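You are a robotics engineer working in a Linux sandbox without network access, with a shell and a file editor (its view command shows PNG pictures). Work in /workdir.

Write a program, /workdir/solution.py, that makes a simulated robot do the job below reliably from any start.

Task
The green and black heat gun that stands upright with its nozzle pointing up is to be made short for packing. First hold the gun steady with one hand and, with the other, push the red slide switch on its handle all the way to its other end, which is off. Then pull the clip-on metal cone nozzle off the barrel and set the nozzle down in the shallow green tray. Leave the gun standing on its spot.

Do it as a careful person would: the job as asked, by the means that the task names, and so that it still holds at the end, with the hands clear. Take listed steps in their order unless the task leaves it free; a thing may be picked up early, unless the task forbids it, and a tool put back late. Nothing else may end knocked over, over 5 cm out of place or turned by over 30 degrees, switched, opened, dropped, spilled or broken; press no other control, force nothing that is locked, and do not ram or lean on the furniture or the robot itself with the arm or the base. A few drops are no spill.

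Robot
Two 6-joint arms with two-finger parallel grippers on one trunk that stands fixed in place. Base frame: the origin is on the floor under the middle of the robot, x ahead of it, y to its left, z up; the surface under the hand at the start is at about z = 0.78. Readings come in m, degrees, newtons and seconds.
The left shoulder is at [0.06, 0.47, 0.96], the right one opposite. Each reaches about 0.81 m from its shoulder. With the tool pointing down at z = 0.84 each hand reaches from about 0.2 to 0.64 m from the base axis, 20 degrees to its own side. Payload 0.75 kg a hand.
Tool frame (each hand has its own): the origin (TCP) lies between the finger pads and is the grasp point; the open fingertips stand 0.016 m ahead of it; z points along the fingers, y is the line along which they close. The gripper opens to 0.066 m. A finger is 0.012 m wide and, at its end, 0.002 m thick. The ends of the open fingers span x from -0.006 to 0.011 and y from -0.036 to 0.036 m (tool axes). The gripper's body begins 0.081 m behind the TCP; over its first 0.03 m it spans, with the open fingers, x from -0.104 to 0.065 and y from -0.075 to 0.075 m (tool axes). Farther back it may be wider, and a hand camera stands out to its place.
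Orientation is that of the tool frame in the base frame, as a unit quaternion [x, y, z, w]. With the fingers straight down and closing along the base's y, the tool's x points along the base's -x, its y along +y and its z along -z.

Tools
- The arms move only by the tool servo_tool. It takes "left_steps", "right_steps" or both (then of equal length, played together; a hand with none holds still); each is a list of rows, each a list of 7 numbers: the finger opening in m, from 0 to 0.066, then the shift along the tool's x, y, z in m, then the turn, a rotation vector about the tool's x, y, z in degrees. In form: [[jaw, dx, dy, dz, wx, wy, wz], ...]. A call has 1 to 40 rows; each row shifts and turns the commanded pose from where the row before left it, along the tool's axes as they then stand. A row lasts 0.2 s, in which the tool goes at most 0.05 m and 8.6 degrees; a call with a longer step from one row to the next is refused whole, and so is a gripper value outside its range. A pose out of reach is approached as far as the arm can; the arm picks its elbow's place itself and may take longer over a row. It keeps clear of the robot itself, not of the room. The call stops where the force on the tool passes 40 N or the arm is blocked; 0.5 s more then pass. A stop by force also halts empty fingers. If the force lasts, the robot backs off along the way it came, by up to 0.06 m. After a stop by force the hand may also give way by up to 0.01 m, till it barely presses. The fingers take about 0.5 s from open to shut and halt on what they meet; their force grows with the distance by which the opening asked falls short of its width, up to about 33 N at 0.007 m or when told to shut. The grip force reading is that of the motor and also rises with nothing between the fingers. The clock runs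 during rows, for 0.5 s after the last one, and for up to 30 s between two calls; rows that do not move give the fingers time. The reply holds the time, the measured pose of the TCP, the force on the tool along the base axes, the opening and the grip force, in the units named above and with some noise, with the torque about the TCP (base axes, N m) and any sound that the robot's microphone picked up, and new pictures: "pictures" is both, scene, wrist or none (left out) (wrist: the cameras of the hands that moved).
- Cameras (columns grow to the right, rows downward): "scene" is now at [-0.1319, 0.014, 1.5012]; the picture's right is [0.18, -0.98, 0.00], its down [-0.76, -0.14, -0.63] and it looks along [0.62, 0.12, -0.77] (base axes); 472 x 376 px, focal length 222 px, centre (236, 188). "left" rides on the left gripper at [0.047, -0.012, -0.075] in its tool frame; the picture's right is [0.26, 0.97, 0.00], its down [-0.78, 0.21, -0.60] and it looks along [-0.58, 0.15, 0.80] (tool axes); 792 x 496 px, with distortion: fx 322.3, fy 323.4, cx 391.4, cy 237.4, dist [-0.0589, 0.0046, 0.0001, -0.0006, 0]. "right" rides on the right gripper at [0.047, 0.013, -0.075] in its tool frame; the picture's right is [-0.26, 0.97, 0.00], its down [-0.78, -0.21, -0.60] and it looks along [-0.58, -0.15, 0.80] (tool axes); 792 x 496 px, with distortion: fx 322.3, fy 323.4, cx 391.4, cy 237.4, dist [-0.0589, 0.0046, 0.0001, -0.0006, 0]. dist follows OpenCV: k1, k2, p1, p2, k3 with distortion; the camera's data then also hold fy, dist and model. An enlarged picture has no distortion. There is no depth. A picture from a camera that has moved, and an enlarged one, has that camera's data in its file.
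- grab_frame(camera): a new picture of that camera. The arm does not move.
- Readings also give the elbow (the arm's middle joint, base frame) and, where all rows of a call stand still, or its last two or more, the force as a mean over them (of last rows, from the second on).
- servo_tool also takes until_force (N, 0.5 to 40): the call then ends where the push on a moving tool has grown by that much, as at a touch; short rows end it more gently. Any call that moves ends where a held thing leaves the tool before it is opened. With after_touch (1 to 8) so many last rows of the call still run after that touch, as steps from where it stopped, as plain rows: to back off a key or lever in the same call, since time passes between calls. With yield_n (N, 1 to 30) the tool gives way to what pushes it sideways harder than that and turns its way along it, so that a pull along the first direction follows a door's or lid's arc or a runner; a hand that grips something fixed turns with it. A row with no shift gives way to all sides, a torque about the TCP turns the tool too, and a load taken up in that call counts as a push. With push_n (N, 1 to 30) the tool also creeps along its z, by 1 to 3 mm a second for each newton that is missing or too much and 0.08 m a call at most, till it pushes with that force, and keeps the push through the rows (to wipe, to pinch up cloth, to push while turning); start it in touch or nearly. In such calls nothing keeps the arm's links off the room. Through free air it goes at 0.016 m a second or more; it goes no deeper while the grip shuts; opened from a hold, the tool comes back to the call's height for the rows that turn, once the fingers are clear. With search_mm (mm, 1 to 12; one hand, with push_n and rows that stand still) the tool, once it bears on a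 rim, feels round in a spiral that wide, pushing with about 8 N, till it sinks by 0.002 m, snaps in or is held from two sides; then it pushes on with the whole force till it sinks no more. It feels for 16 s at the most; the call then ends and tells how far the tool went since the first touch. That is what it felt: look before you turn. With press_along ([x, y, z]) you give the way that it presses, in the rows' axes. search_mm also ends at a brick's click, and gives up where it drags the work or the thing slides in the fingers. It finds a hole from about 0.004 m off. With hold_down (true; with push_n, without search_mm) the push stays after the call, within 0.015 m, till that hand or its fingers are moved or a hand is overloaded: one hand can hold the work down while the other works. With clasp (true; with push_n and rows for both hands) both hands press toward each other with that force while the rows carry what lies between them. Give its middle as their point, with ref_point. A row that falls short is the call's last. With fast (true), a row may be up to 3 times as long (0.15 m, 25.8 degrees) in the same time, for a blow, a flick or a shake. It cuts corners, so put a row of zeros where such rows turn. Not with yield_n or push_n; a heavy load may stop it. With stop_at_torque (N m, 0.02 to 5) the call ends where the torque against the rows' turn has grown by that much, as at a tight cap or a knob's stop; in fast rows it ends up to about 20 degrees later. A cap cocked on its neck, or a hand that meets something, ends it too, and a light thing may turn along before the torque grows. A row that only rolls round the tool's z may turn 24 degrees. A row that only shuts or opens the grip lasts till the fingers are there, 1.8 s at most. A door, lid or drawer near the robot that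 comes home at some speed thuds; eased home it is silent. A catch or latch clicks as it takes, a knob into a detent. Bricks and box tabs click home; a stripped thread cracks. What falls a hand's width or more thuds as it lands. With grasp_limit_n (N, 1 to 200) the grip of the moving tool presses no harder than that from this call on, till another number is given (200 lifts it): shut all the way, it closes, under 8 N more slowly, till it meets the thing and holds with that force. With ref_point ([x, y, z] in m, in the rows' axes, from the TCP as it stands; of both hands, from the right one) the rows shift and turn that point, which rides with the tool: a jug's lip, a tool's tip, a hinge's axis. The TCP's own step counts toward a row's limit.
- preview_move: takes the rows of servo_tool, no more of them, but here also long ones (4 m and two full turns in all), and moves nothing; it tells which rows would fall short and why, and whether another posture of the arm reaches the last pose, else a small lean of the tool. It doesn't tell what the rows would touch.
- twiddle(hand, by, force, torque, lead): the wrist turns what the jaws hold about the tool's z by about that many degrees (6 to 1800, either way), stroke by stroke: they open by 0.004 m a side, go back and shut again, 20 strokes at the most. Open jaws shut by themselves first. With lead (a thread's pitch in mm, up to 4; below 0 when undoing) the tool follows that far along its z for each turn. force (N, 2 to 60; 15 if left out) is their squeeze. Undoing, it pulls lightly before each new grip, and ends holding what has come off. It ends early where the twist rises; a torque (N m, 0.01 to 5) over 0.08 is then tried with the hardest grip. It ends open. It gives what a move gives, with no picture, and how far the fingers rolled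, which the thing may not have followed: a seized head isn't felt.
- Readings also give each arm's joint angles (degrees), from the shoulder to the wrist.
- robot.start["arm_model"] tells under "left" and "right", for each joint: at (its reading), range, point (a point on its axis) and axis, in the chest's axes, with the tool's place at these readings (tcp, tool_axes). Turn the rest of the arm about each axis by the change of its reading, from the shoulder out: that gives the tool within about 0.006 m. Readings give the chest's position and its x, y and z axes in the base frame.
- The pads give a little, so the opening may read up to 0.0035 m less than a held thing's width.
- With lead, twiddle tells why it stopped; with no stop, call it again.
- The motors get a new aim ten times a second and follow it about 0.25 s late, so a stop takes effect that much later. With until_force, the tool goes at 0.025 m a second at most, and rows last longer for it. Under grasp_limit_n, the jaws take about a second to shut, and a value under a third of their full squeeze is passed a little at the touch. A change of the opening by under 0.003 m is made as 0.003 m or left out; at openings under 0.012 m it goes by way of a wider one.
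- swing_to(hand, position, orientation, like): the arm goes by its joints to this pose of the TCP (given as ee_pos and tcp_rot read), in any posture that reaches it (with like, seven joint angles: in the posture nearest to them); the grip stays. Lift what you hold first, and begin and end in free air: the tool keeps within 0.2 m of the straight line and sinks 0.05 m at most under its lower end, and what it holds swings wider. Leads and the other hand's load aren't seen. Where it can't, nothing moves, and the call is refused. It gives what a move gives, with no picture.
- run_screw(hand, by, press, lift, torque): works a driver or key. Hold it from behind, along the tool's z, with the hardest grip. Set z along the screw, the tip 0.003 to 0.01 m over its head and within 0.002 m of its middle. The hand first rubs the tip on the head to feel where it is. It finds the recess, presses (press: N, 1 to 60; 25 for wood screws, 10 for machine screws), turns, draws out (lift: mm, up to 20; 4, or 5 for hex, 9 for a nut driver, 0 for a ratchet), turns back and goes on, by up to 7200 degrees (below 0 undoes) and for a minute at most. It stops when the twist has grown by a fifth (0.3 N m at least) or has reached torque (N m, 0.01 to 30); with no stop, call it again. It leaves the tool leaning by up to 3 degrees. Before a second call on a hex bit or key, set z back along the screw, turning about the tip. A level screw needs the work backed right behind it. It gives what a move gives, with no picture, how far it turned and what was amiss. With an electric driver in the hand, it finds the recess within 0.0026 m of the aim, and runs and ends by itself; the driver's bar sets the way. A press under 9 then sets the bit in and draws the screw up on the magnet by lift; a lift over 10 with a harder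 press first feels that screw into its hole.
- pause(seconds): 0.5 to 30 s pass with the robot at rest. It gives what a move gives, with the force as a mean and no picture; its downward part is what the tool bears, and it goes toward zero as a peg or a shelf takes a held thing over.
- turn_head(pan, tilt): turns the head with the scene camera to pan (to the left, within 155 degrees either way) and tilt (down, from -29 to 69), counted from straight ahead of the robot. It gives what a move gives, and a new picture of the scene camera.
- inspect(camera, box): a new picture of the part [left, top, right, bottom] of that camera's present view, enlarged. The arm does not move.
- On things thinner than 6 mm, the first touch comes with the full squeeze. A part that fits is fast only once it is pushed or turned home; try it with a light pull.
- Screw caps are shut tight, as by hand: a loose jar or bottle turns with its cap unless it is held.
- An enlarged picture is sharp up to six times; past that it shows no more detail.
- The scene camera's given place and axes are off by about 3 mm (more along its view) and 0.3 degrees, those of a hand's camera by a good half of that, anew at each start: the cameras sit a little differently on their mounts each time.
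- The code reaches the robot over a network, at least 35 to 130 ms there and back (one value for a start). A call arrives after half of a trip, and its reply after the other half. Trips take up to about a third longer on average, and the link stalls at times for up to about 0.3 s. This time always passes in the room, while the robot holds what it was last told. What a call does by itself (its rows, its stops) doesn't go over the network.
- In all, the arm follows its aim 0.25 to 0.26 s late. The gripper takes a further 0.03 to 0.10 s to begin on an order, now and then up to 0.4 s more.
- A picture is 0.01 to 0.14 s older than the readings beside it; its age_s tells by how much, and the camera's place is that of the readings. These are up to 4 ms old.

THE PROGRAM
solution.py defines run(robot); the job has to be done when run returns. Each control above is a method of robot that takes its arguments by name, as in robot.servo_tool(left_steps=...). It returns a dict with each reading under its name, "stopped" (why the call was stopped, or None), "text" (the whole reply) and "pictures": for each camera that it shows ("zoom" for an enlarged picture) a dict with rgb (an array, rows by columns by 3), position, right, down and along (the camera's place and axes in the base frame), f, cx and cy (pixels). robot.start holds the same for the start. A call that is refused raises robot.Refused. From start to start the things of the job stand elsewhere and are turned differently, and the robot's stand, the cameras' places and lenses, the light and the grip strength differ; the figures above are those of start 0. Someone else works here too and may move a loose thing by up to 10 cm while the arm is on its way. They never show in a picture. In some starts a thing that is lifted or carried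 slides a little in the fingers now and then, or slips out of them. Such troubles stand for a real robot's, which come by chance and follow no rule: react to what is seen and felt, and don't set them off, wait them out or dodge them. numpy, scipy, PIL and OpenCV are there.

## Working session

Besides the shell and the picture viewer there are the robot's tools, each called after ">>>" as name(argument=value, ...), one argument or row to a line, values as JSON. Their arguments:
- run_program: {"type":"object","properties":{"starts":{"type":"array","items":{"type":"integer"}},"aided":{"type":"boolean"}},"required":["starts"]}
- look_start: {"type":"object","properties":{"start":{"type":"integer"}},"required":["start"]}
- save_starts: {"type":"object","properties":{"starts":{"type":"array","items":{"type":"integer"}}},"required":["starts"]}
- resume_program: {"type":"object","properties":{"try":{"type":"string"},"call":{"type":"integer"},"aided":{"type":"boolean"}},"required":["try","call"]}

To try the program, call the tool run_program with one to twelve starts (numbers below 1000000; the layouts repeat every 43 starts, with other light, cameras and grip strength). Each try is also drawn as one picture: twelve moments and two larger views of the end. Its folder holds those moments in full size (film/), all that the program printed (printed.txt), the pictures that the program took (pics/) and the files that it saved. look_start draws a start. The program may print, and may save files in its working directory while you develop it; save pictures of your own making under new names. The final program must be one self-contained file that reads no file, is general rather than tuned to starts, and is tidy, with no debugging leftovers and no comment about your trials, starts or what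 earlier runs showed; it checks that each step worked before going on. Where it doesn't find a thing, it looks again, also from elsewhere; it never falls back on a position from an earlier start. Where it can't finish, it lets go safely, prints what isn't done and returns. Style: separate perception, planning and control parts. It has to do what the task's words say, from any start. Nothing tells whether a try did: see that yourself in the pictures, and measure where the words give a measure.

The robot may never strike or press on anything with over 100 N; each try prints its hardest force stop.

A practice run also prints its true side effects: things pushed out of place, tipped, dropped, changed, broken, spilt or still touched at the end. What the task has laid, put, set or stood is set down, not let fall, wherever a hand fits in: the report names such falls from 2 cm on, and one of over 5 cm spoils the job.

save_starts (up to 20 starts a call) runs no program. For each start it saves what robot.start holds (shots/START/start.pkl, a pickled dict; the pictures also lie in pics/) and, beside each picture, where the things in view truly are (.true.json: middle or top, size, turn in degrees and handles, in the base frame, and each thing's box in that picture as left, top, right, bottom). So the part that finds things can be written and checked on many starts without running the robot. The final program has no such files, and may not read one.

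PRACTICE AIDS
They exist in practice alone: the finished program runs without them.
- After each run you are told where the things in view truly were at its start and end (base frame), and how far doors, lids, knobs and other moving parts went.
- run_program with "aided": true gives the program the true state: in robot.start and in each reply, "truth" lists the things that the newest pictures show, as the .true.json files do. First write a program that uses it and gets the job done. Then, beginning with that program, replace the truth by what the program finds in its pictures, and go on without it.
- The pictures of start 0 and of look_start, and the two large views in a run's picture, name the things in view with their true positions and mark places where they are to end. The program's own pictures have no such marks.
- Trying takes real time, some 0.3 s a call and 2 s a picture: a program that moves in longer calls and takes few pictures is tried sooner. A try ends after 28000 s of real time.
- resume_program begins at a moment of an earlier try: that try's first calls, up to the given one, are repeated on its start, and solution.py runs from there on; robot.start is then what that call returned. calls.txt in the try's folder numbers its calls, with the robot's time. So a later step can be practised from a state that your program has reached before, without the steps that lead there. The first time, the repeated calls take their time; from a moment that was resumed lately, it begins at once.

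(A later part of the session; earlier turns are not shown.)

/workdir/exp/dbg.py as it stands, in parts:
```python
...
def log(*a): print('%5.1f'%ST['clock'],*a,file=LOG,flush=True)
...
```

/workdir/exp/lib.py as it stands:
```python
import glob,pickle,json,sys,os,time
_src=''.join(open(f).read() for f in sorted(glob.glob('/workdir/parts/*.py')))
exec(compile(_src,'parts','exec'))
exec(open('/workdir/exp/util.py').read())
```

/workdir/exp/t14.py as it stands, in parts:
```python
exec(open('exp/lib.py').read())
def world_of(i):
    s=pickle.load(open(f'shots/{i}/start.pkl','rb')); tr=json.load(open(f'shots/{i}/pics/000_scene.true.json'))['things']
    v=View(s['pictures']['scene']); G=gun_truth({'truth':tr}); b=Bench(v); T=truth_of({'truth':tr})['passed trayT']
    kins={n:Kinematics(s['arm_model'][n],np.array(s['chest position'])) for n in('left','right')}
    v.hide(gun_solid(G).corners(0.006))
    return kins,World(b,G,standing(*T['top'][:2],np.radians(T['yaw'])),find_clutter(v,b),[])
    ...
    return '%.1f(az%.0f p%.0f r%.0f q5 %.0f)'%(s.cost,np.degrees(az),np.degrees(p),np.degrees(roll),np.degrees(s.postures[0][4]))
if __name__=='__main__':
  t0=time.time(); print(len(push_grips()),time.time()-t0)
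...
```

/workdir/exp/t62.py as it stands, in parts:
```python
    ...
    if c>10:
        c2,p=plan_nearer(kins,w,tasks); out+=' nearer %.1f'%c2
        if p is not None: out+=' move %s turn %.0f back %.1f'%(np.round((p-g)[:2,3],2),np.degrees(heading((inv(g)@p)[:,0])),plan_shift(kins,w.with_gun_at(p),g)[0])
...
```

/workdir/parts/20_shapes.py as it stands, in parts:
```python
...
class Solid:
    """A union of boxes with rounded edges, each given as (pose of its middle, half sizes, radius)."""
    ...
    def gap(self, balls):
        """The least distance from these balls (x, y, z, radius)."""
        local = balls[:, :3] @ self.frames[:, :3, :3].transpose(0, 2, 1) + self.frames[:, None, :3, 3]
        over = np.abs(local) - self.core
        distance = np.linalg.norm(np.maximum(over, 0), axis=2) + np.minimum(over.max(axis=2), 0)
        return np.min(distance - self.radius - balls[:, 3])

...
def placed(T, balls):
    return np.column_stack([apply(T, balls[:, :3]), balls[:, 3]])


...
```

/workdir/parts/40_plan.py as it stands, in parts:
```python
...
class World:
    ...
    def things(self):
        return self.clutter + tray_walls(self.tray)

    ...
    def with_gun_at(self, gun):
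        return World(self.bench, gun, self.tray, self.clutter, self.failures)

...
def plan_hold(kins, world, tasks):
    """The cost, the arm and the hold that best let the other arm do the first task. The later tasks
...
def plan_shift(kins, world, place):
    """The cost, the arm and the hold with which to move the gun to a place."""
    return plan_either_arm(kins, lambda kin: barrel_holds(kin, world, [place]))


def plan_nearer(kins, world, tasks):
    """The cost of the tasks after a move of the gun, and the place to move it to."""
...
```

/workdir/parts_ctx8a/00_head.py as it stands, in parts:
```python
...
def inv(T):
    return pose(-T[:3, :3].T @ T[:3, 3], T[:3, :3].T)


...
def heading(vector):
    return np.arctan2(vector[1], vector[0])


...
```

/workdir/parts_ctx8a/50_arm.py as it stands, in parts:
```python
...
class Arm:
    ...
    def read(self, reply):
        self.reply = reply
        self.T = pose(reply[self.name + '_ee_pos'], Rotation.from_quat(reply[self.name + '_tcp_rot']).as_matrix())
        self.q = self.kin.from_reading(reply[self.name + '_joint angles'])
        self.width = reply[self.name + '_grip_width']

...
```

View /workdir/runs/062_start80/film.png

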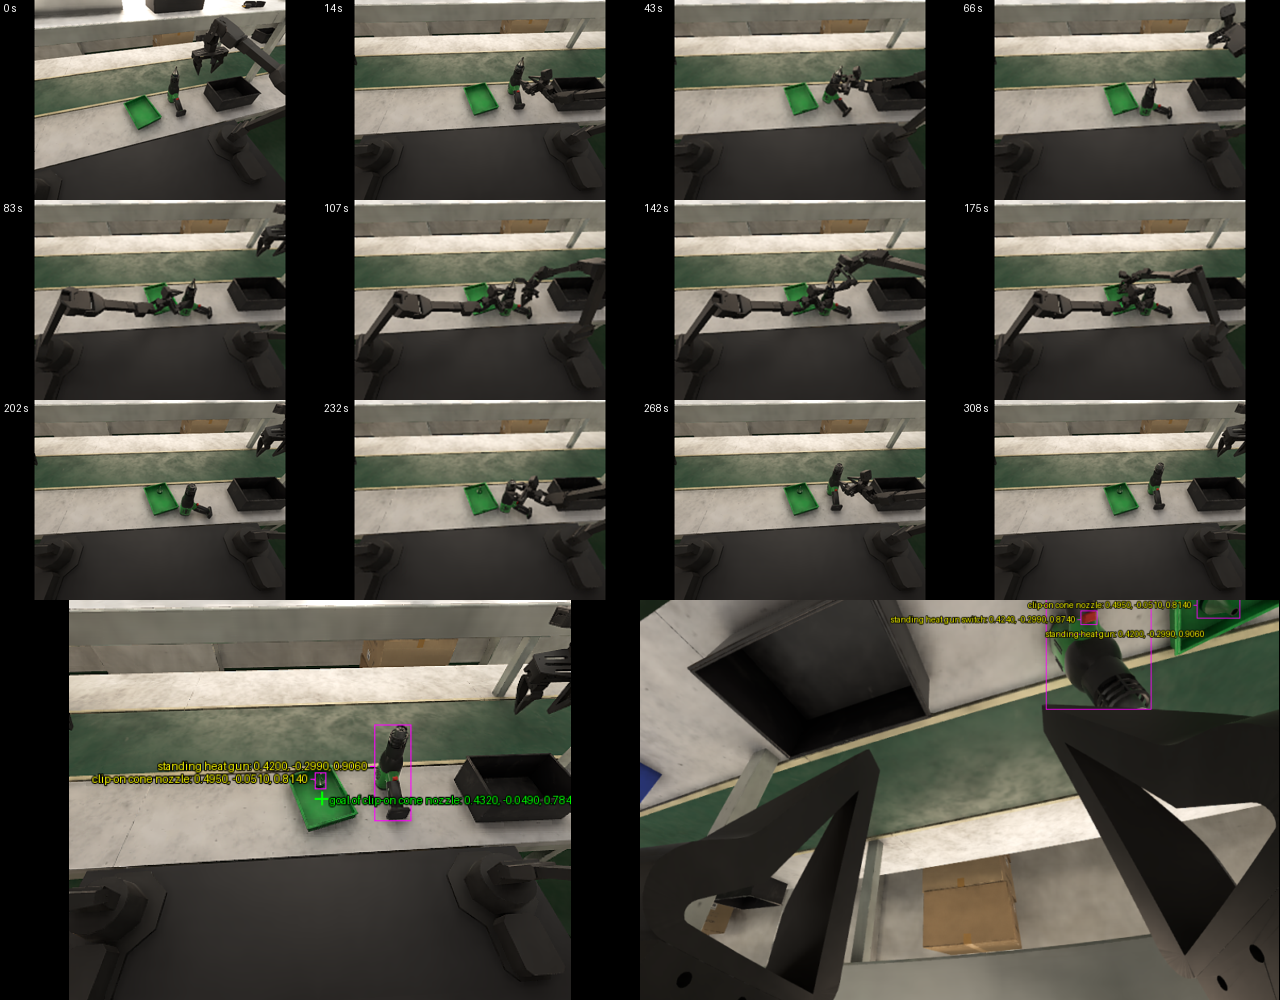

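```bash
cd /workdir && ls runs | wc -l; grep -l "has been moved" runs/*/log.txt | tr '\n' ' '; echo; cat exp/dbg.py | head -120
```

```text
184
runs/033_start11/log.txt runs/047_start1085/log.txt runs/055_start1128/log.txt runs/055_start1137/log.txt runs/056_start1121/log.txt runs/056_start1123/log.txt runs/056_start1125/log.txt runs/056_start1131/log.txt runs/056_start1137/log.txt runs/056_start1139/log.txt 


# ---- development logging only ----
import pickle, traceback, time as _time
from PIL import Image
np.set_printoptions(precision=4, suppress=True, linewidth=200)
MOV=open('moves.txt','w'); LOG=open('log.txt','w'); ST={'n':0,'truth':{}, 'clock':0,'views':[]}
def log(*a): print('%5.1f'%ST['clock'],*a,file=LOG,flush=True)
def tstr():
    tr=ST['truth']; g=tr.get('standing heat gun',{}); n=tr.get('clip-on cone nozzle',{})
    return f"g{g.get('centre')} y{g.get('yaw')} t{g.get('tilt')} sw{tr.get('standing heat gun switch',{}).get('now')} n{n.get('centre')} t{n.get('tilt')}" if tr else ''
class Spy:
    def __init__(s,r): s.r=r; s.start=r.start; s.Refused=r.Refused; s.n=0
    def __getattr__(s,k):
        f=getattr(s.r,k)
        def g(**kw):
            try: r=f(**kw)
            except s.Refused as e: (k!='swing_to' or 'relax' in [f.name for f in traceback.extract_stack()]) and log('REFUSED',k,e); raise
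            s.n+=1; r.setdefault("text",""); ST['clock']=r.get('clock',ST['clock']); ST['call']=s.n
            for th in r.get('truth',[]): ST['truth'][th['name']+('T' if 'top' in th else '')]=th
            for h in ('left','right'):
                if h+'_steps' in kw and k=='servo_tool': print(s.n,'%.1f'%ST['clock'],h[0],len(kw[h+'_steps']),np.round(r[h+'_ee_pos'],4),np.round(r[h+'_joint angles'],1)[[0,1,3,4,5,6]],'F',np.round(r[h+'_contact_force']),r[h+'_grip_width'],np.round(1000*np.sum(np.array(kw[h+'_steps'])[:,1:4],axis=0),1),file=MOV,flush=True)
            if r.get('stopped') or r.get('heard'): log('  !',s.n,k,r.get('stopped'),r.get('heard'))
            odd=[l for l in r['text'].split('\n') if 'short' in l or 'out of reach' in l]
            if odd: log('  ?',s.n,k,odd)
            return r
        return g
def overlay(view,shape,place,txt,k=1):
    im=(255*(np.clip(view.rgb,0,255)/255.)**0.7).astype(np.uint8); im[view.cover<9]=im[view.cover<9]*[1,0.75,0.75]
    if shape is not None:
        for u in view.pixels(apply(place,shape.outline(view,place,3)[0])): cv2.circle(im,(int(round(u[0])),int(round(u[1]))),0 if k==1 else 1,(255,255,0),-1)
    ST['n']+=1; cv2.putText(im,f"{ST['n']} {txt}",(4,22),0,0.7,(0,255,255),2); Image.fromarray(im).save(f"ov{ST['n']:03d}.jpg",quality=88); return ST['n']
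def wrap(cls,name,after=None,before=None):
    f=getattr(cls,name)
    def g(self,*a,**k):
        if before: before(self,*a,**k)
        r=f(self,*a,**k)
        if after: after(self,r,*a,**k)
        return r
    setattr(cls,name,g)
def desc(s,frame):
    R=(frame@s.grip)[:3,:3]; az=heading(R[:,2]); p=np.arcsin(-R[2,2]); R0=tool_axes(az,p,0); roll=np.arctan2(R[:,0]@R0[:,1],R[:,0]@R0[:,0])
    return '%.1f(az%.0f p%.0f r%.0f) q%s'%(s.cost,np.degrees(az),np.degrees(p),np.degrees(roll),np.round(np.degrees(s.postures[0])).astype(int))
FITS=[]
_rp,_sp=refine_pose,search_pose
def refine_pose(*a,**k):
    f=_rp(*a,**k); FITS.append(f); return f
_track=Job.track
def track(self,arm,view,shape,prior,first=False):
    FITS.clear()
    try: p=_track(self,arm,view,shape,prior,first); f=[f for f in FITS if f.place is p][0]
    except Trouble as e: err=e; p=None; f=max(FITS,key=lambda f:f.share,default=Fit(prior,0,0))
    d=f.place@inv(prior); n=overlay(view,shape,f.place,'%s %.2f %d'%(arm.name,f.share,f.support))
    ST['views'].append(dict(n=n,call=ST['call'],T=view.T,hand=arm.T,width=arm.width,prior=prior,place=f.place,first=first,name=arm.name,slid=self.slid,on=self.nozzle_on,noz=shape is NOZZLE))
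    log('  ov',n,arm.name[0],'%.2f'%f.share,f.support,len(FITS),np.round(1000*(apply(d,arm.T[:3,3])-arm.T[:3,3]),1),np.round(np.degrees(rotvec(d[:3,:3])),1),'F',np.round(arm.reply[arm.name+'_contact_force']),tstr() if ST.get('pushing') else '')
    if p is None: raise err
    return p
Job.track=track
_fg=fit_gun
def fit_gun(view,shape,place,widest):
    f=_fg(view,shape,place,widest); n=overlay(view,shape,f.place,'scene %.2f %d'%(f.share,f.support))
    log('  scene ov',n,'%.2f'%f.share,f.support,f.place[:2,3],'yaw %.1f'%(np.degrees(heading(f.place[:,0]))+90),tstr()); return f
_fl=fit_loose_nozzle
def fit_loose_nozzle(view,point,floor):
    f=_fl(view,point,floor); n=overlay(view,NOZZLE,f.place,'nozzle %.2f %d'%(f.share,f.support))
    log('  nozzle ov',n,'%.2f'%f.share,f.support,apply(f.place,0.03*UP),f.place[:3,2],tstr()); return f
_sw=switch_position
def switch_position(view,gun):
    s=_sw(view,gun); log('  switch seen',s and round(s,4),tstr()); return s
for nm in ('survey','clear_hands','shift_gun','switch_off','pull_nozzle','pick_nozzle','lay_nozzle','find_nozzle','return_gun'):
    wrap(Job,nm,before=lambda s,*a,nm=nm:log(nm,'call',ST.get('call')))
wrap(Job,'approach',before=lambda s,arm,st,sh,pl,*a,**k:log('approach',arm.name,desc(st,pl)),after=lambda s,r,arm,st,*a,**k:log('  arrived call',ST['call'],tstr()))
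wrap(Job,'push',before=lambda s,*a:ST.update(pushing=1),after=lambda s,r,*a:(ST.update(pushing=0),log('  pushed %.4f'%r[1])))
wrap(Job,'plan_laying',after=lambda s,r,sp:log('  laying %.1f'%r[0],desc(r[1],np.eye(4)) if r[1] else '',r[1] and apply(inv(s.world.tray),r[1].T[:3,3])))
_fh=fit_held_nozzle
def fit_held_nozzle(view,tool,held):
    f=_fh(view,tool,held); n=overlay(view,NOZZLE,f.place,'held %.2f %d'%(f.share,f.support)); h=inv(tool)@f.place
    log('  held ov',n,'%.2f'%f.share,f.support,'tilt %.0f'%tilt_of(f.place),np.round(1000*apply(h,COLLAR),1),'z %.4f'%tool[2,3],tstr()); return f
wrap(Job,'nozzle_is_on_gun',after=lambda s,r:log('  on gun',r,[('%.2f'%f.share,f.support) for f in FITS[-3:]]))
wrap(Job,'survey',after=lambda s,r:ST.get('asked') or (ST.update(asked=1),s.nozzle_is_on_gun()))
_ff=fit_fingers
def fit_fingers(*a):
    r=_ff(*a); log('  fingers',np.round(r[0]*1000,1),round(r[1]**.25)); return r
def plain(job):
    d={k:v for k,v in job.__dict__.items() if k not in('robot','arms','kins','scene','world','holder','carrier')}
    w=job.world
    return dict(d=d,holder=job.holder and job.holder.name,carrier=job.carrier and job.carrier.name,world=w and (w.bench.__dict__,w.gun,w.tray,w.clutter),
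        arms={n:(a.jaw,a.aim,a.bias) for n,a in job.arms.items()})
def restore(robot,s):
    job=Job(robot); job.__dict__.update(s['d'])
    job.holder=job.arms.get(s['holder']); job.carrier=job.arms.get(s['carrier'])
    for n,a in job.arms.items(): a.jaw,a.aim,a.bias=s['arms'][n]
    b=Bench.__new__(Bench); b.__dict__.update(s['world'][0]); job.world=World(b,*s['world'][1:],job.failures); job.look(); return job
STATES={}
def checkpoint(job,*a):
    STATES[ST.get('call')]=pickle.dumps(plain(job)); pickle.dump(STATES,open('states.pkl','wb'))
for nm in ('switch_off','pull_nozzle','pick_nozzle','lay_nozzle','find_nozzle','return_gun'): wrap(Job,nm,before=checkpoint)
wrap(Arm,'grip',after=lambda s,r,o,*a:log('  grip',s.name,o,s.width,s.reply[s.name+'_grip_force'],tstr()))
wrap(Arm,'press',after=lambda s,r,f,*a:log('  press',s.name,np.round(f),'z %.4f'%s.T[2,3],np.round(s.reply.get(s.name+'_mean force',s.reply[s.name+'_contact_force'])),s.width,tstr()))
wrap(Arm,'swing',after=lambda s,r,q,h=4:h==4 and log('  swing',s.name,np.round(np.degrees(q)).astype(int),'off',np.round(np.degrees(s.q-q),1)))
wrap(Arm,'relax',after=lambda s,r,*a:log('  relax',s.name,'z %.4f'%s.T[2,3],np.round(s.reply[s.name+'_contact_force']),s.width,tstr()))
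wrap(Arm,'lower_to_touch',after=lambda s,r,m:log('  touched',r,s.T[:3,3],s.width,tstr()))
wrap(Arm,'learn_bias',after=lambda s,r:print('   bias',s.name[0],np.round(np.degrees(s.bias),2),file=MOV))
_aa=Arm.aims_along
def aims_along(self,poses,force=(0,0,0)):
    if np.any(force): log('  force %.0f'%np.linalg.norm(force))
    return _aa(self,poses,force)
Arm.aims_along=aims_along
_ti=Trouble.__init__
def tinit(self,*a): _ti(self,*a); log('TROUBLE',*a,tstr()); print('trouble:',*a)
Trouble.__init__=tinit
_run=run
def run(robot):
    t0=_time.process_time()
    try: (globals().get('experiment') or _run)(Spy(robot))
    finally: log('end cpu %.0f'%(_time.process_time()-t0),tstr()); pickle.dump(ST['views'],open('views.pkl','wb'))
```

```bash
cd /workdir; grep -h "has been moved" runs/033_start11/log.txt runs/047_start1085/log.txt | cut -c1-200; grep -m3 -n "gun\b.*g\[" runs/033_start11/log.txt | cut -c1-200; tail -5 runs/033_start11/printed.txt | cut -c1-400
python3 - <<'EOF'
import glob,re,json,numpy as np
# first and last true gun centre in every aided log
for f in sorted(glob.glob('/workdir/runs/0[3-6]*/log.txt')):
    t=open(f).read(); g=re.findall(r' g\[([-\d., ]+)\]',t)
    if len(g)>2:
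        a=np.array([list(map(float,x.split(','))) for x in g]); j=np.linalg.norm(np.diff(a[:,:2],axis=0),axis=1)
        if j.max()>0.03 and 'shift_gun' not in t: print(f,j.max().round(3),j.argmax(),len(j))
EOF
```

```text
246.0 TROUBLE the tray has been moved g[0.416, -0.05, 0.906] y-50.0 t0 sw0.0 n[0.21, -0.218, 0.795] t99
171.2 TROUBLE the tray has been moved g[0.437, 0.207, 0.82] y154.0 t100 sw0.0 n[0.551, 0.084, 0.899] t19
trouble: the nozzle is not in sight
trouble: the nozzle is not in sight
trouble: the nozzle is not in sight
trouble: the nozzle is not in sight
trouble: the nozzle is not in sight
/workdir/runs/047_start1085/log.txt 0.227 44 139
/workdir/runs/055_start1121/log.txt 0.037 2 58
```

```bash
cd /workdir && cat > exp/t63.py <<'EOF'
import sys
src=open('exp/t14.py').read().split("if __name__")[0]
if sys.argv[1]=='old': src=src.replace("open('exp/lib.py').read()","open('exp/lib.py').read().replace('/workdir/parts/','/workdir/parts_ctx8a/')")
exec(src)
tasks=[switch_pushes,nozzle_pulls]
for i in range(43):
    kins,w=world_of(i); c=plan_hold(kins,w,tasks)[0]; g=w.gun
    if c>6:
        out='%d direct %.1f'%(i,c)
        if c>10:
            t0=time.time(); c2,p=plan_nearer(kins,w,tasks); out+=' nearer %.1f'%c2
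            out+=' move %s turn %.0f back %.1f gap %.3f %.0fs'%(np.round((p-g)[:2,3],3),np.degrees(heading((inv(g)@p)[:,0])),plan_shift(kins,w.with_gun_at(p),g)[0],Solid(w.things()).gap(placed(p,np.array([(0, 0, 0.02, 0.043), (0.06, 0, 0.03, 0.025), (0.11, 0, 0.02, 0.025),(0.155, -0.024, 0.02, 0.016), (0.155, 0.024, 0.02, 0.016)]))),time.time()-t0)
        print(out,flush=True)
EOF
export OMP_NUM_THREADS=1; python3 exp/t63.py old > /tmp/o.txt & python3 exp/t63.py new > /tmp/n.txt; wait; cat /tmp/o.txt; echo; cat /tmp/n.txt
```

```text
1 direct 7.9

1 direct 7.9
8 direct inf nearer 3.9 move [0.01 0.15] turn 25 back 0.3 gap 0.016 2s
12 direct inf nearer 3.2 move [-0.03  0.11] turn -0 back 0.2 gap 0.058 2s
20 direct inf nearer 0.9 move [-0.01  0.09] turn -0 back 0.3 gap 0.024 2s
31 direct inf nearer 1.0 move [0.   0.09] turn 0 back 1.0 gap 0.018 2s
36 direct inf nearer 2.7 move [-0.04  0.06] turn -0 back 0.0 gap 0.161 2s
37 direct inf nearer 3.1 move [-0.09  0.09] turn -0 back 0.1 gap 0.015 2s
39 direct inf nearer 1.5 move [-0.07  0.09] turn 0 back 0.1 gap 0.098 2s
42 direct 8.1Traceback (most recent call last):
  File "/workdir/exp/t63.py", line 12, in <module>
    out+=' move %s turn %.0f back %.1f gap %.3f %.0fs'%(np.round((p-g)[:2,3],3),np.degrees(heading((inv(g)@p)[:,0])),plan_shift(kins,w.with_gun_at(p),g)[0],Solid(w.things()).gap(placed(p,np.array([(0, 0, 0.02, 0.043), (0.06, 0, 0.03, 0.025), (0.11, 0, 0.02, 0.025),(0.155, -0.024, 0.02, 0.016), (0.155, 0.024, 0.02, 0.016)]))),time.time()-t0)
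                                                                  ~^~
TypeError: unsupported operand type(s) for -: 'NoneType' and 'float'
```

>>> run_program(
  starts=[3018,3022,3030,3041,3046,3049],
  aided=true,
)

```text
start 3018: the program ran to its end; ended at 301 s after 261 calls; force stops 0; side effects: none; picture: runs/063_start3018/film.png
truly, at the start (base frame, m): standing heat gun middle [0.327, -0.29, 0.906], turned -160.0 degrees; standing heat gun switch middle [0.324, -0.28, 0.868], slid to 0.016 (shut 0.0, open 0.016); clip-on cone nozzle middle [0.35, -0.351, 1.046], turned -160.0 degrees; passed tray top [0.371, -0.007, 0.784], turned 142.0 degrees
truly, at the end (base frame, m): standing heat gun middle [0.328, -0.288, 0.906], turned -160.0 degrees; standing heat gun switch middle [0.329, -0.292, 0.874], slid to 0.0 (shut 0.0, open 0.016); clip-on cone nozzle middle [0.416, -0.008, 0.814], turned -75.0 degrees; passed tray top [0.371, -0.007, 0.784], turned 142.0 degrees; parts tray middle [0.39, -0.663, 0.84], turned 89.0 degrees
truly, parts that move: standing heat gun switch slides from 0 (shut) to 16 (open) mm: 16 at the start, -0 to 16 on the way, 0 at the end
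trouble: the dropped nozzle is out of reach

start 3022: the program ran to its end; ended at 315 s after 291 calls; force stops 0; side effects: none; picture: runs/063_start3022/film.png
truly, at the start (base frame, m): standing heat gun middle [0.395, -0.225, 0.906], turned -176.0 degrees; standing heat gun switch middle [0.395, -0.214, 0.868], slid to 0.016 (shut 0.0, open 0.016); clip-on cone nozzle middle [0.4, -0.29, 1.046], turned -176.0 degrees; passed tray top [0.423, 0.177, 0.784], turned -83.0 degrees
truly, at the end (base frame, m): standing heat gun middle [0.392, -0.226, 0.906], turned -174.0 degrees; standing heat gun switch middle [0.392, -0.23, 0.874], slid to 0.0 (shut 0.0, open 0.016); clip-on cone nozzle middle [0.418, 0.14, 0.814], turned 169.0 degrees; passed tray top [0.422, 0.177, 0.784], turned -83.0 degrees; parts tray middle [0.39, -0.611, 0.84], turned 89.0 degrees
truly, parts that move: standing heat gun switch slides from 0 (shut) to 16 (open) mm: 16 at the start, 0 to 16 on the way, 0 at the end
trouble: the gun has slid in the fingers

start 3030: the program ran to its end; ended at 301 s after 294 calls; force stops 0; side effects: none; picture: runs/063_start3030/film.png
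truly, at the start (base frame, m): standing heat gun middle [0.328, -0.318, 0.906], turned -45.0 degrees; standing heat gun switch middle [0.321, -0.326, 0.868], slid to 0.016 (shut 0.0, open 0.016); clip-on cone nozzle middle [0.374, -0.272, 1.046], turned -45.0 degrees; passed tray top [0.366, 0.03, 0.784], turned 120.0 degrees
truly, at the end (base frame, m): standing heat gun middle [0.333, -0.324, 0.906], turned -45.0 degrees; standing heat gun switch middle [0.335, -0.321, 0.874], slid to 0.0 (shut 0.0, open 0.016); clip-on cone nozzle middle [0.365, 0.031, 0.814], turned -63.0 degrees; passed tray top [0.367, 0.032, 0.784], turned 120.0 degrees; parts tray middle [0.39, -0.666, 0.84], turned 89.0 degrees
truly, parts that move: standing heat gun switch slides from 0 (shut) to 16 (open) mm: 16 at the start, -0 to 16 on the way, 0 at the end

start 3041: the program ran to its end; ended at 226 s after 222 calls; force stops 0; side effects: none; picture: runs/063_start3041/film.png
truly, at the start (base frame, m): standing heat gun middle [0.305, -0.357, 0.906], turned 37.0 degrees; standing heat gun switch middle [0.311, -0.366, 0.868], slid to 0.016 (shut 0.0, open 0.016); clip-on cone nozzle middle [0.266, -0.305, 1.046], turned 37.0 degrees; passed tray top [0.408, -0.096, 0.784], turned 92.0 degrees
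truly, at the end (base frame, m): standing heat gun middle [0.307, -0.358, 0.906], turned 33.0 degrees; clip-on cone nozzle middle [0.415, -0.092, 0.814], turned 29.0 degrees; passed tray top [0.409, -0.094, 0.784], turned 92.0 degrees
truly, parts that move: standing heat gun switch slides from 0 (shut) to 16 (open) mm: 16 at the start, -0 to 16 on the way, 0 at the end

start 3046: the program ran to its end; ended at 261 s after 234 calls; force stops 0; side effects: none; picture: runs/063_start3046/film.png
truly, at the start (base frame, m): standing heat gun middle [0.456, -0.145, 0.906], turned -122.0 degrees; standing heat gun switch middle [0.446, -0.139, 0.868], slid to 0.016 (shut 0.0, open 0.016); clip-on cone nozzle middle [0.511, -0.179, 1.046], turned -122.0 degrees; passed tray top [0.401, 0.242, 0.784], turned -16.0 degrees; passed tray middle [0.401, 0.242, 0.795], turned -16.0 degrees
truly, at the end (base frame, m): standing heat gun middle [0.458, -0.146, 0.906], turned -122.0 degrees; standing heat gun switch middle [0.462, -0.149, 0.874], slid to 0.0 (shut 0.0, open 0.016); clip-on cone nozzle middle [0.461, 0.239, 0.814], turned -62.0 degrees; passed tray top [0.401, 0.242, 0.784], turned -16.0 degrees; parts tray middle [0.444, -0.6, 0.84], turned 89.0 degrees
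truly, parts that move: standing heat gun switch slides from 0 (shut) to 16 (open) mm: 16 at the start, -0 to 16 on the way, 0 at the end
trouble: the right camera does not show the work where it should be

start 3049: the program ran to its end; ended at 265 s after 242 calls; force stops 0; side effects: none; picture: runs/063_start3049/film.png
truly, at the start (base frame, m): standing heat gun middle [0.467, -0.314, 0.906], turned -10.0 degrees; clip-on cone nozzle middle [0.478, -0.25, 1.046], turned -10.0 degrees; passed tray top [0.399, 0.066, 0.784], turned 2.0 degrees; parts tray middle [0.39, -0.683, 0.84], turned 89.0 degrees
truly, at the end (base frame, m): standing heat gun middle [0.466, -0.316, 0.906], turned -10.0 degrees; standing heat gun switch middle [0.467, -0.312, 0.874], slid to 0.0 (shut 0.0, open 0.016); clip-on cone nozzle middle [0.359, 0.033, 0.814], turned -34.0 degrees; passed tray top [0.399, 0.067, 0.784], turned 2.0 degrees
truly, parts that move: standing heat gun switch slides from 0 (shut) to 16 (open) mm: 16 at the start, -0 to 16 on the way, 0 at the end
```

```bash
cd /workdir && python3 rep.py 063; cat lg.sh lg2.sh
```

```text
063_start3018 ongun:0.50 SHIFT R0.7 T R0.3 L0.2 c8 c8 p16/F10 L2.5 pop22 t5/5 t44/44 T t44/44 t18/16 PICK [206.7 the dropped nozzle is out of reach] SHIFT R0.3 T end300.4
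063_start3022 ongun:0.55 SHIFT R0.2 T R0.6 L0.1 c5 c5 p16/F7 L1.9 pop24 t6/4 t49/50 T t48/50 t21/17 SHIFT R0.1 [248.0 the gun has slid in the fingers] T SHIFT R0.2 T end314.1
063_start3030 ongun:0.70 SHIFT R0.2 T L0.6 R0.0 L0.6 R0.1 c0 c0 p17/F3 R0.2 pop22 t4/3 t17/15 T t15/11 SHIFT R0.3 T end301.2
063_start3041 ongun:0.67 SHIFT R0.9 T L0.2 R0.0 c2 p15/F5 R0.1 pop16 t4/3 t9/2 T t7/0 SHIFT R0.9 T end225.6
063_start3046 ongun:0.70 SHIFT R0.0 T R0.3 [71.5 the right camera does not show the work where it s] R0.8 L0.1 c0 c0 p18/F3 L1.9 pop16 t2/1 t41/41 T t37/37 t7/6 SHIFT R0.5 T end260.1
063_start3049 ongun:0.67 SHIFT R0.1 T L0.8 R0.0 c6 c6 p16/F9 R0.1 pop14 t9/3 t18/14 T t19/15 SHIFT R0.1 T end264.3
#!/bin/bash
# compact log: lg.sh run [from [to]]
sed -e 's/\[ */[/g; s/  */ /g; s/\. / /g; s/\.\]/]/g; s/, / /g; s/\([^0-9]\)0\.\([0-9]\)/\1.\2/g' runs/$1/log.txt | grep -v ' swing ' | awk -v a=${2:-0} -v b=${3:-9999} '{t=$1+0} t>=a && t<=b' | cut -c1-${W:-170}
#!/bin/bash
# shorter log: no good hand-camera lines, no force lines
cd /workdir; ./lg.sh "$@" | grep -v ' ov [0-9]* [lr] .[4-9]' | grep -v ' force [0-9]*$' | grep -v 'clear_hands' | grep -v 'grip [a-z]* .066' | sed 's/servo_tool None//'
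```

```bash
cd /workdir && W=190 ./lg2.sh 063_start3018 178 232 | head -40; echo; W=190 ./lg2.sh 063_start3030 60 130 | head -30; echo; W=190 ./lg.sh 063_start3046 55 80 | head -30
```

```text
181.6 touched True [.4268 -.0206 .8143] .0386 g[.316 -.154 .906] y-133.0 t0 sw.0 n[.449 -.018 .82] t44
181.6 held ov 46 .70 140 tilt 44 [9.6 .2 4 ] z .8143 g[.316 -.154 .906] y-133.0 t0 sw.0 n[.449 -.018 .819] t44
183.5 grip left .0 .0394 6.4 g[.316 -.154 .906] y-133.0 t0 sw.0 n[.447 -.016 .82] t40
184.9 held ov 47 .72 110 tilt 18 [8.6 -.2 3.4] z .8069 g[.316 -.154 .906] y-133.0 t0 sw.0 n[.433 -.011 .818] t16
186.7 press left [0 0 0] z .8067 [-2 5 0] .0394 g[.316 -.154 .906] y-133.0 t0 sw.0 n[.433 -.011 .818] t15
188.9 relax left z .8071 [-1 5 0] .0659 g[.316 -.154 .906] y-133.0 t0 sw.0 n[.416 -.008 .814] t0
195.5 relax right z .9660 [-3 -3 0] .0569 g[.316 -.154 .906] y-133.0 t0 sw.0 n[.416 -.008 .814] t0
205.5 survey call 188
206.7 scene ov 48 .66 138 [.3618 -.1953] yaw 227.4 g[.316 -.154 .906] y-133.0 t0 sw.0 n[.416 -.008 .814] t0
206.7 find_nozzle call 190
206.7 nozzle ov 49 .48 59 [.248 -.0524 .7944] [-.5529 -.7491 -.3648] g[.316 -.154 .906] y-133.0 t0 sw.0 n[.416 -.008 .814] t0
206.7 pick_nozzle call 192
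206.7 TROUBLE the dropped nozzle is out of reach g[.316 -.154 .906] y-133.0 t0 sw.0 n[.416 -.008 .814] t0
206.7 survey call 192
212.5 scene ov 50 .69 143 [.3618 -.1954] yaw 227.4 g[.316 -.154 .906] y-133.0 t0 sw.0 n[.416 -.008 .814] t0
212.5 survey call 194
215.4 scene ov 51 .71 154 [.3618 -.1954] yaw 227.4 g[.316 -.154 .906] y-133.0 t0 sw.0 n[.416 -.008 .814] t0
215.4 find_nozzle call 196
220.5 nozzle ov 52 .22 29 [.2196 -.0758 .8085] [-.3816 -.8587 .342 ] g[.316 -.154 .906] y-133.0 t0 sw.0 n[.416 -.008 .814] t0
220.5 nozzle ov 53 .27 38 [.1922 -.0018 .8165] [.1505 .5365 .8304] g[.316 -.154 .906] y-133.0 t0 sw.0 n[.416 -.008 .814] t0
220.5 nozzle ov 54 .25 45 [.3589 .0212 .7981] [-.198 -.9279 -.3159] g[.316 -.154 .906] y-133.0 t0 sw.0 n[.416 -.008 .814] t0
220.5 nozzle ov 55 .37 46 [.2361 -.0428 .794 ] [-.5361 -.7811 -.3202] g[.316 -.154 .906] y-133.0 t0 sw.0 n[.416 -.008 .814] t0
220.5 nozzle ov 56 .61 33 [.4127 -.0057 .8141] [.0002 .0008 1 ] g[.316 -.154 .906] y-133.0 t0 sw.0 n[.416 -.008 .814] t0

 62.5 scene ov 13 .72 187 [.368 -.1815] yaw -45.1 g[.319 -.227 .906] y-45.0 t0 sw.016 n[.365 -.182 1.046] t0
 65.2 scene ov 14 .69 172 [.3678 -.1816] yaw -45.0 g[.319 -.227 .906] y-45.0 t0 sw.016 n[.365 -.182 1.046] t0
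 65.2 fingers [-2.3 -1.1 1.7] 67
 75.8 arrived call 75 g[.319 -.227 .906] y-45.0 t0 sw.016 n[.365 -.182 1.046] t0
 77.3 grip left .0 .0578 33.1 g[.318 -.228 .906] y-45.0 t0 sw.016 n[.364 -.182 1.046] t0
 78.6 press left [-0 -0 -10] z .9649 [1 -4 8] .0578 g[.318 -.228 .906] y-45.0 t0 sw.016 n[.364 -.182 1.047] t0
 78.6 scene ov 21 .69 133 [.3681 -.1826] yaw -45.6 g[.318 -.228 .906] y-45.0 t0 sw.016 n[.364 -.182 1.047] t0
 78.6 approach right .0(az29 p35 r140) q[55 -2 156 41 -33 120]
 78.6 fingers [1.4 .7 -1.3] 72
 93.4 relax left z .9649 [2 -7 -0] .0578 g[.318 -.228 .906] y-45.0 t0 sw.016 n[.364 -.182 1.047] t0
102.2 survey call 94
103.3 scene ov 22 .69 180 [.367 -.1814] yaw -44.9 g[.318 -.228 .906] y-45.0 t0 sw.016 n[.364 -.182 1.046] t0
103.3 switch_off call 96
103.3 approach left .6(az-65 p-0 r0) q[65 49 71 0 -31 0]
103.3 fingers [-1.7 .9 0 ] 72
108.4 scene ov 23 .70 181 [.367 -.1815] yaw -44.9 g[.318 -.228 .906] y-45.0 t0 sw.016 n[.364 -.182 1.046] t0
111.0 scene ov 24 .68 170 [.3672 -.1817] yaw -44.9 g[.318 -.228 .906] y-45.0 t0 sw.016 n[.364 -.182 1.046] t0
111.0 fingers [-1.4 -1.7 2.3] 68
122.6 arrived call 118 g[.318 -.228 .906] y-45.0 t0 sw.016 n[.364 -.182 1.046] t0
124.1 grip left .0 .0566 33.0 g[.318 -.228 .906] y-44.0 t0 sw.016 n[.363 -.182 1.047] t0
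125.4 press left [-0 -0 -10] z .9679 [-3 9 10] .0566 g[.318 -.228 .906] y-44.0 t0 sw.016 n[.363 -.182 1.046] t0
125.4 scene ov 31 .71 139 [.3673 -.1822] yaw -44.8 g[.318 -.228 .906] y-44.0 t0 sw.016 n[.363 -.182 1.046] t0
125.4 approach right .1(az60 p35 r-100) q[28 -1 155 -50 -35 -75]
125.4 fingers [1.3 .4 -.8] 69

 59.7 survey call 50
 60.8 scene ov 11 .72 178 [.4738 -.1163] yaw 238.3 g[.415 -.074 .906] y-121.0 t0 sw.016 n[.47 -.107 1.046] t0
 60.8 approach right .3(az56 p-0 r0) q[32 26 119 -28 -58 16]
 60.8 grip right .066 .0659 .1 g[.415 -.074 .906] y-121.0 t0 sw.016 n[.47 -.107 1.046] t0
 60.8 fingers [2.9 -0 -1.1] 60
 65.9 scene ov 12 .67 173 [.4739 -.1161] yaw 238.4 g[.415 -.074 .906] y-121.0 t0 sw.016 n[.47 -.107 1.046] t0
 69.6 scene ov 13 .68 175 [.4742 -.1161] yaw 238.4 g[.415 -.074 .906] y-121.0 t0 sw.016 n[.47 -.107 1.046] t0
 69.6 fingers [4 1.5 -1.5] 70
 69.6 grip right .066 .0659 .1 g[.415 -.074 .906] y-121.0 t0 sw.016 n[.47 -.107 1.046] t0
 71.5 TROUBLE the right camera does not show the work where it should be g[.415 -.074 .906] y-121.0 t0 sw.016 n[.47 -.107 1.046] t0
 71.5 ov 14 r .28 43 3 [9.1 2.1 4.5] [-.1 .5 .1] F [5 1 6] 
 71.5 clear_hands call 62
 72.7 relax right z .9578 [-0 -3 -6] .0659 g[.415 -.074 .906] y-121.0 t0 sw.016 n[.47 -.107 1.046] t0
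 72.7 grip right .066 .0659 .0 g[.415 -.074 .906] y-121.0 t0 sw.016 n[.47 -.107 1.046] t0
 79.6 survey call 67
```

```bash
cd /workdir && sed -n '/approach right/,/relax left/p' runs/063_start3030/log.txt | sed -n '/78.6/,$p' | head -12 | cut -c1-220; grep -n REFUSED runs/063_start3030/log.txt; sed -n 78,92p runs/063_start3030/calls.txt; python3 - <<'EOF'
from PIL import Image
ims=[Image.open(f) for f in ['/workdir/runs/063_start3018/ov049.jpg','/workdir/runs/063_start3018/ov056.jpg','/workdir/runs/063_start3046/ov014.jpg']]
print([i.size for i in ims])
W=Image.new('RGB',(sum(i.width for i in ims),max(i.height for i in ims)));x=0
for i in ims: W.paste(i,(x,0)); x+=i.width
W.save('/workdir/m1.png')
EOF
```

```text
 78.6   press left [ -0.  -0. -10.] z 0.9649 [ 1. -4.  8.] 0.0578 g[0.318, -0.228, 0.906] y-45.0 t0 sw0.016 n[0.364, -0.182, 1.047] t0
 78.6   scene ov 21 0.69 133 [ 0.3681 -0.1826] yaw -45.6 g[0.318, -0.228, 0.906] y-45.0 t0 sw0.016 n[0.364, -0.182, 1.047] t0
 78.6 approach right 0.0(az29 p35 r140) q[ 55  -2 156  41 -33 120]
 78.6   grip right 0.066 0.066 0.0 g[0.318, -0.228, 0.906] y-45.0 t0 sw0.016 n[0.364, -0.182, 1.047] t0
 78.6   fingers [ 1.4  0.7 -1.3] 72
 81.3   swing right [ 21 -30 107  22  61  18] off [-0.2  0.7 -0.5 -0.4  0.3 -0.3]
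 83.5   swing right [ 56 -38 145  59 -11  48] off [-0.1  0.6 -0.7  0.6  0.2 -0.7]
 87.4 clear_hands call 86
 89.6   swing right [ 51 -37 128  48  33  39] off [ 0.2  0.   0.7  0.5 -0.6 -0.1]
 91.2   swing right [ 35 -37 106  19  75  20] off [-0.  -0.   0.5  0.2 -0.3  0.4]
 92.6   swing right [  0 -25  85   0 105   0] off [ 0.2 -0.6  0.3  0.3 -0.2  0.2]
 93.4   relax left z 0.9649 [ 2. -7. -0.] 0.0578 g[0.318, -0.228, 0.906] y-45.0 t0 sw0.016 n[0.364, -0.182, 1.047] t0
78 78.6 s servo_tool
79 78.7 s inspect
80 79.6 s grab_frame
81 81.3 s swing_to
82 83.5 s swing_to
83 84.7 s swing_to
84 85.6 s swing_to
85 86.5 s swing_to
86 87.4 s swing_to
87 89.6 s swing_to
88 91.2 s swing_to
89 92.6 s swing_to
90 93.4 s swing_to
91 95.0 s servo_tool
92 97.7 s servo_tool
[(472, 376), (472, 376), (792, 496)]
```

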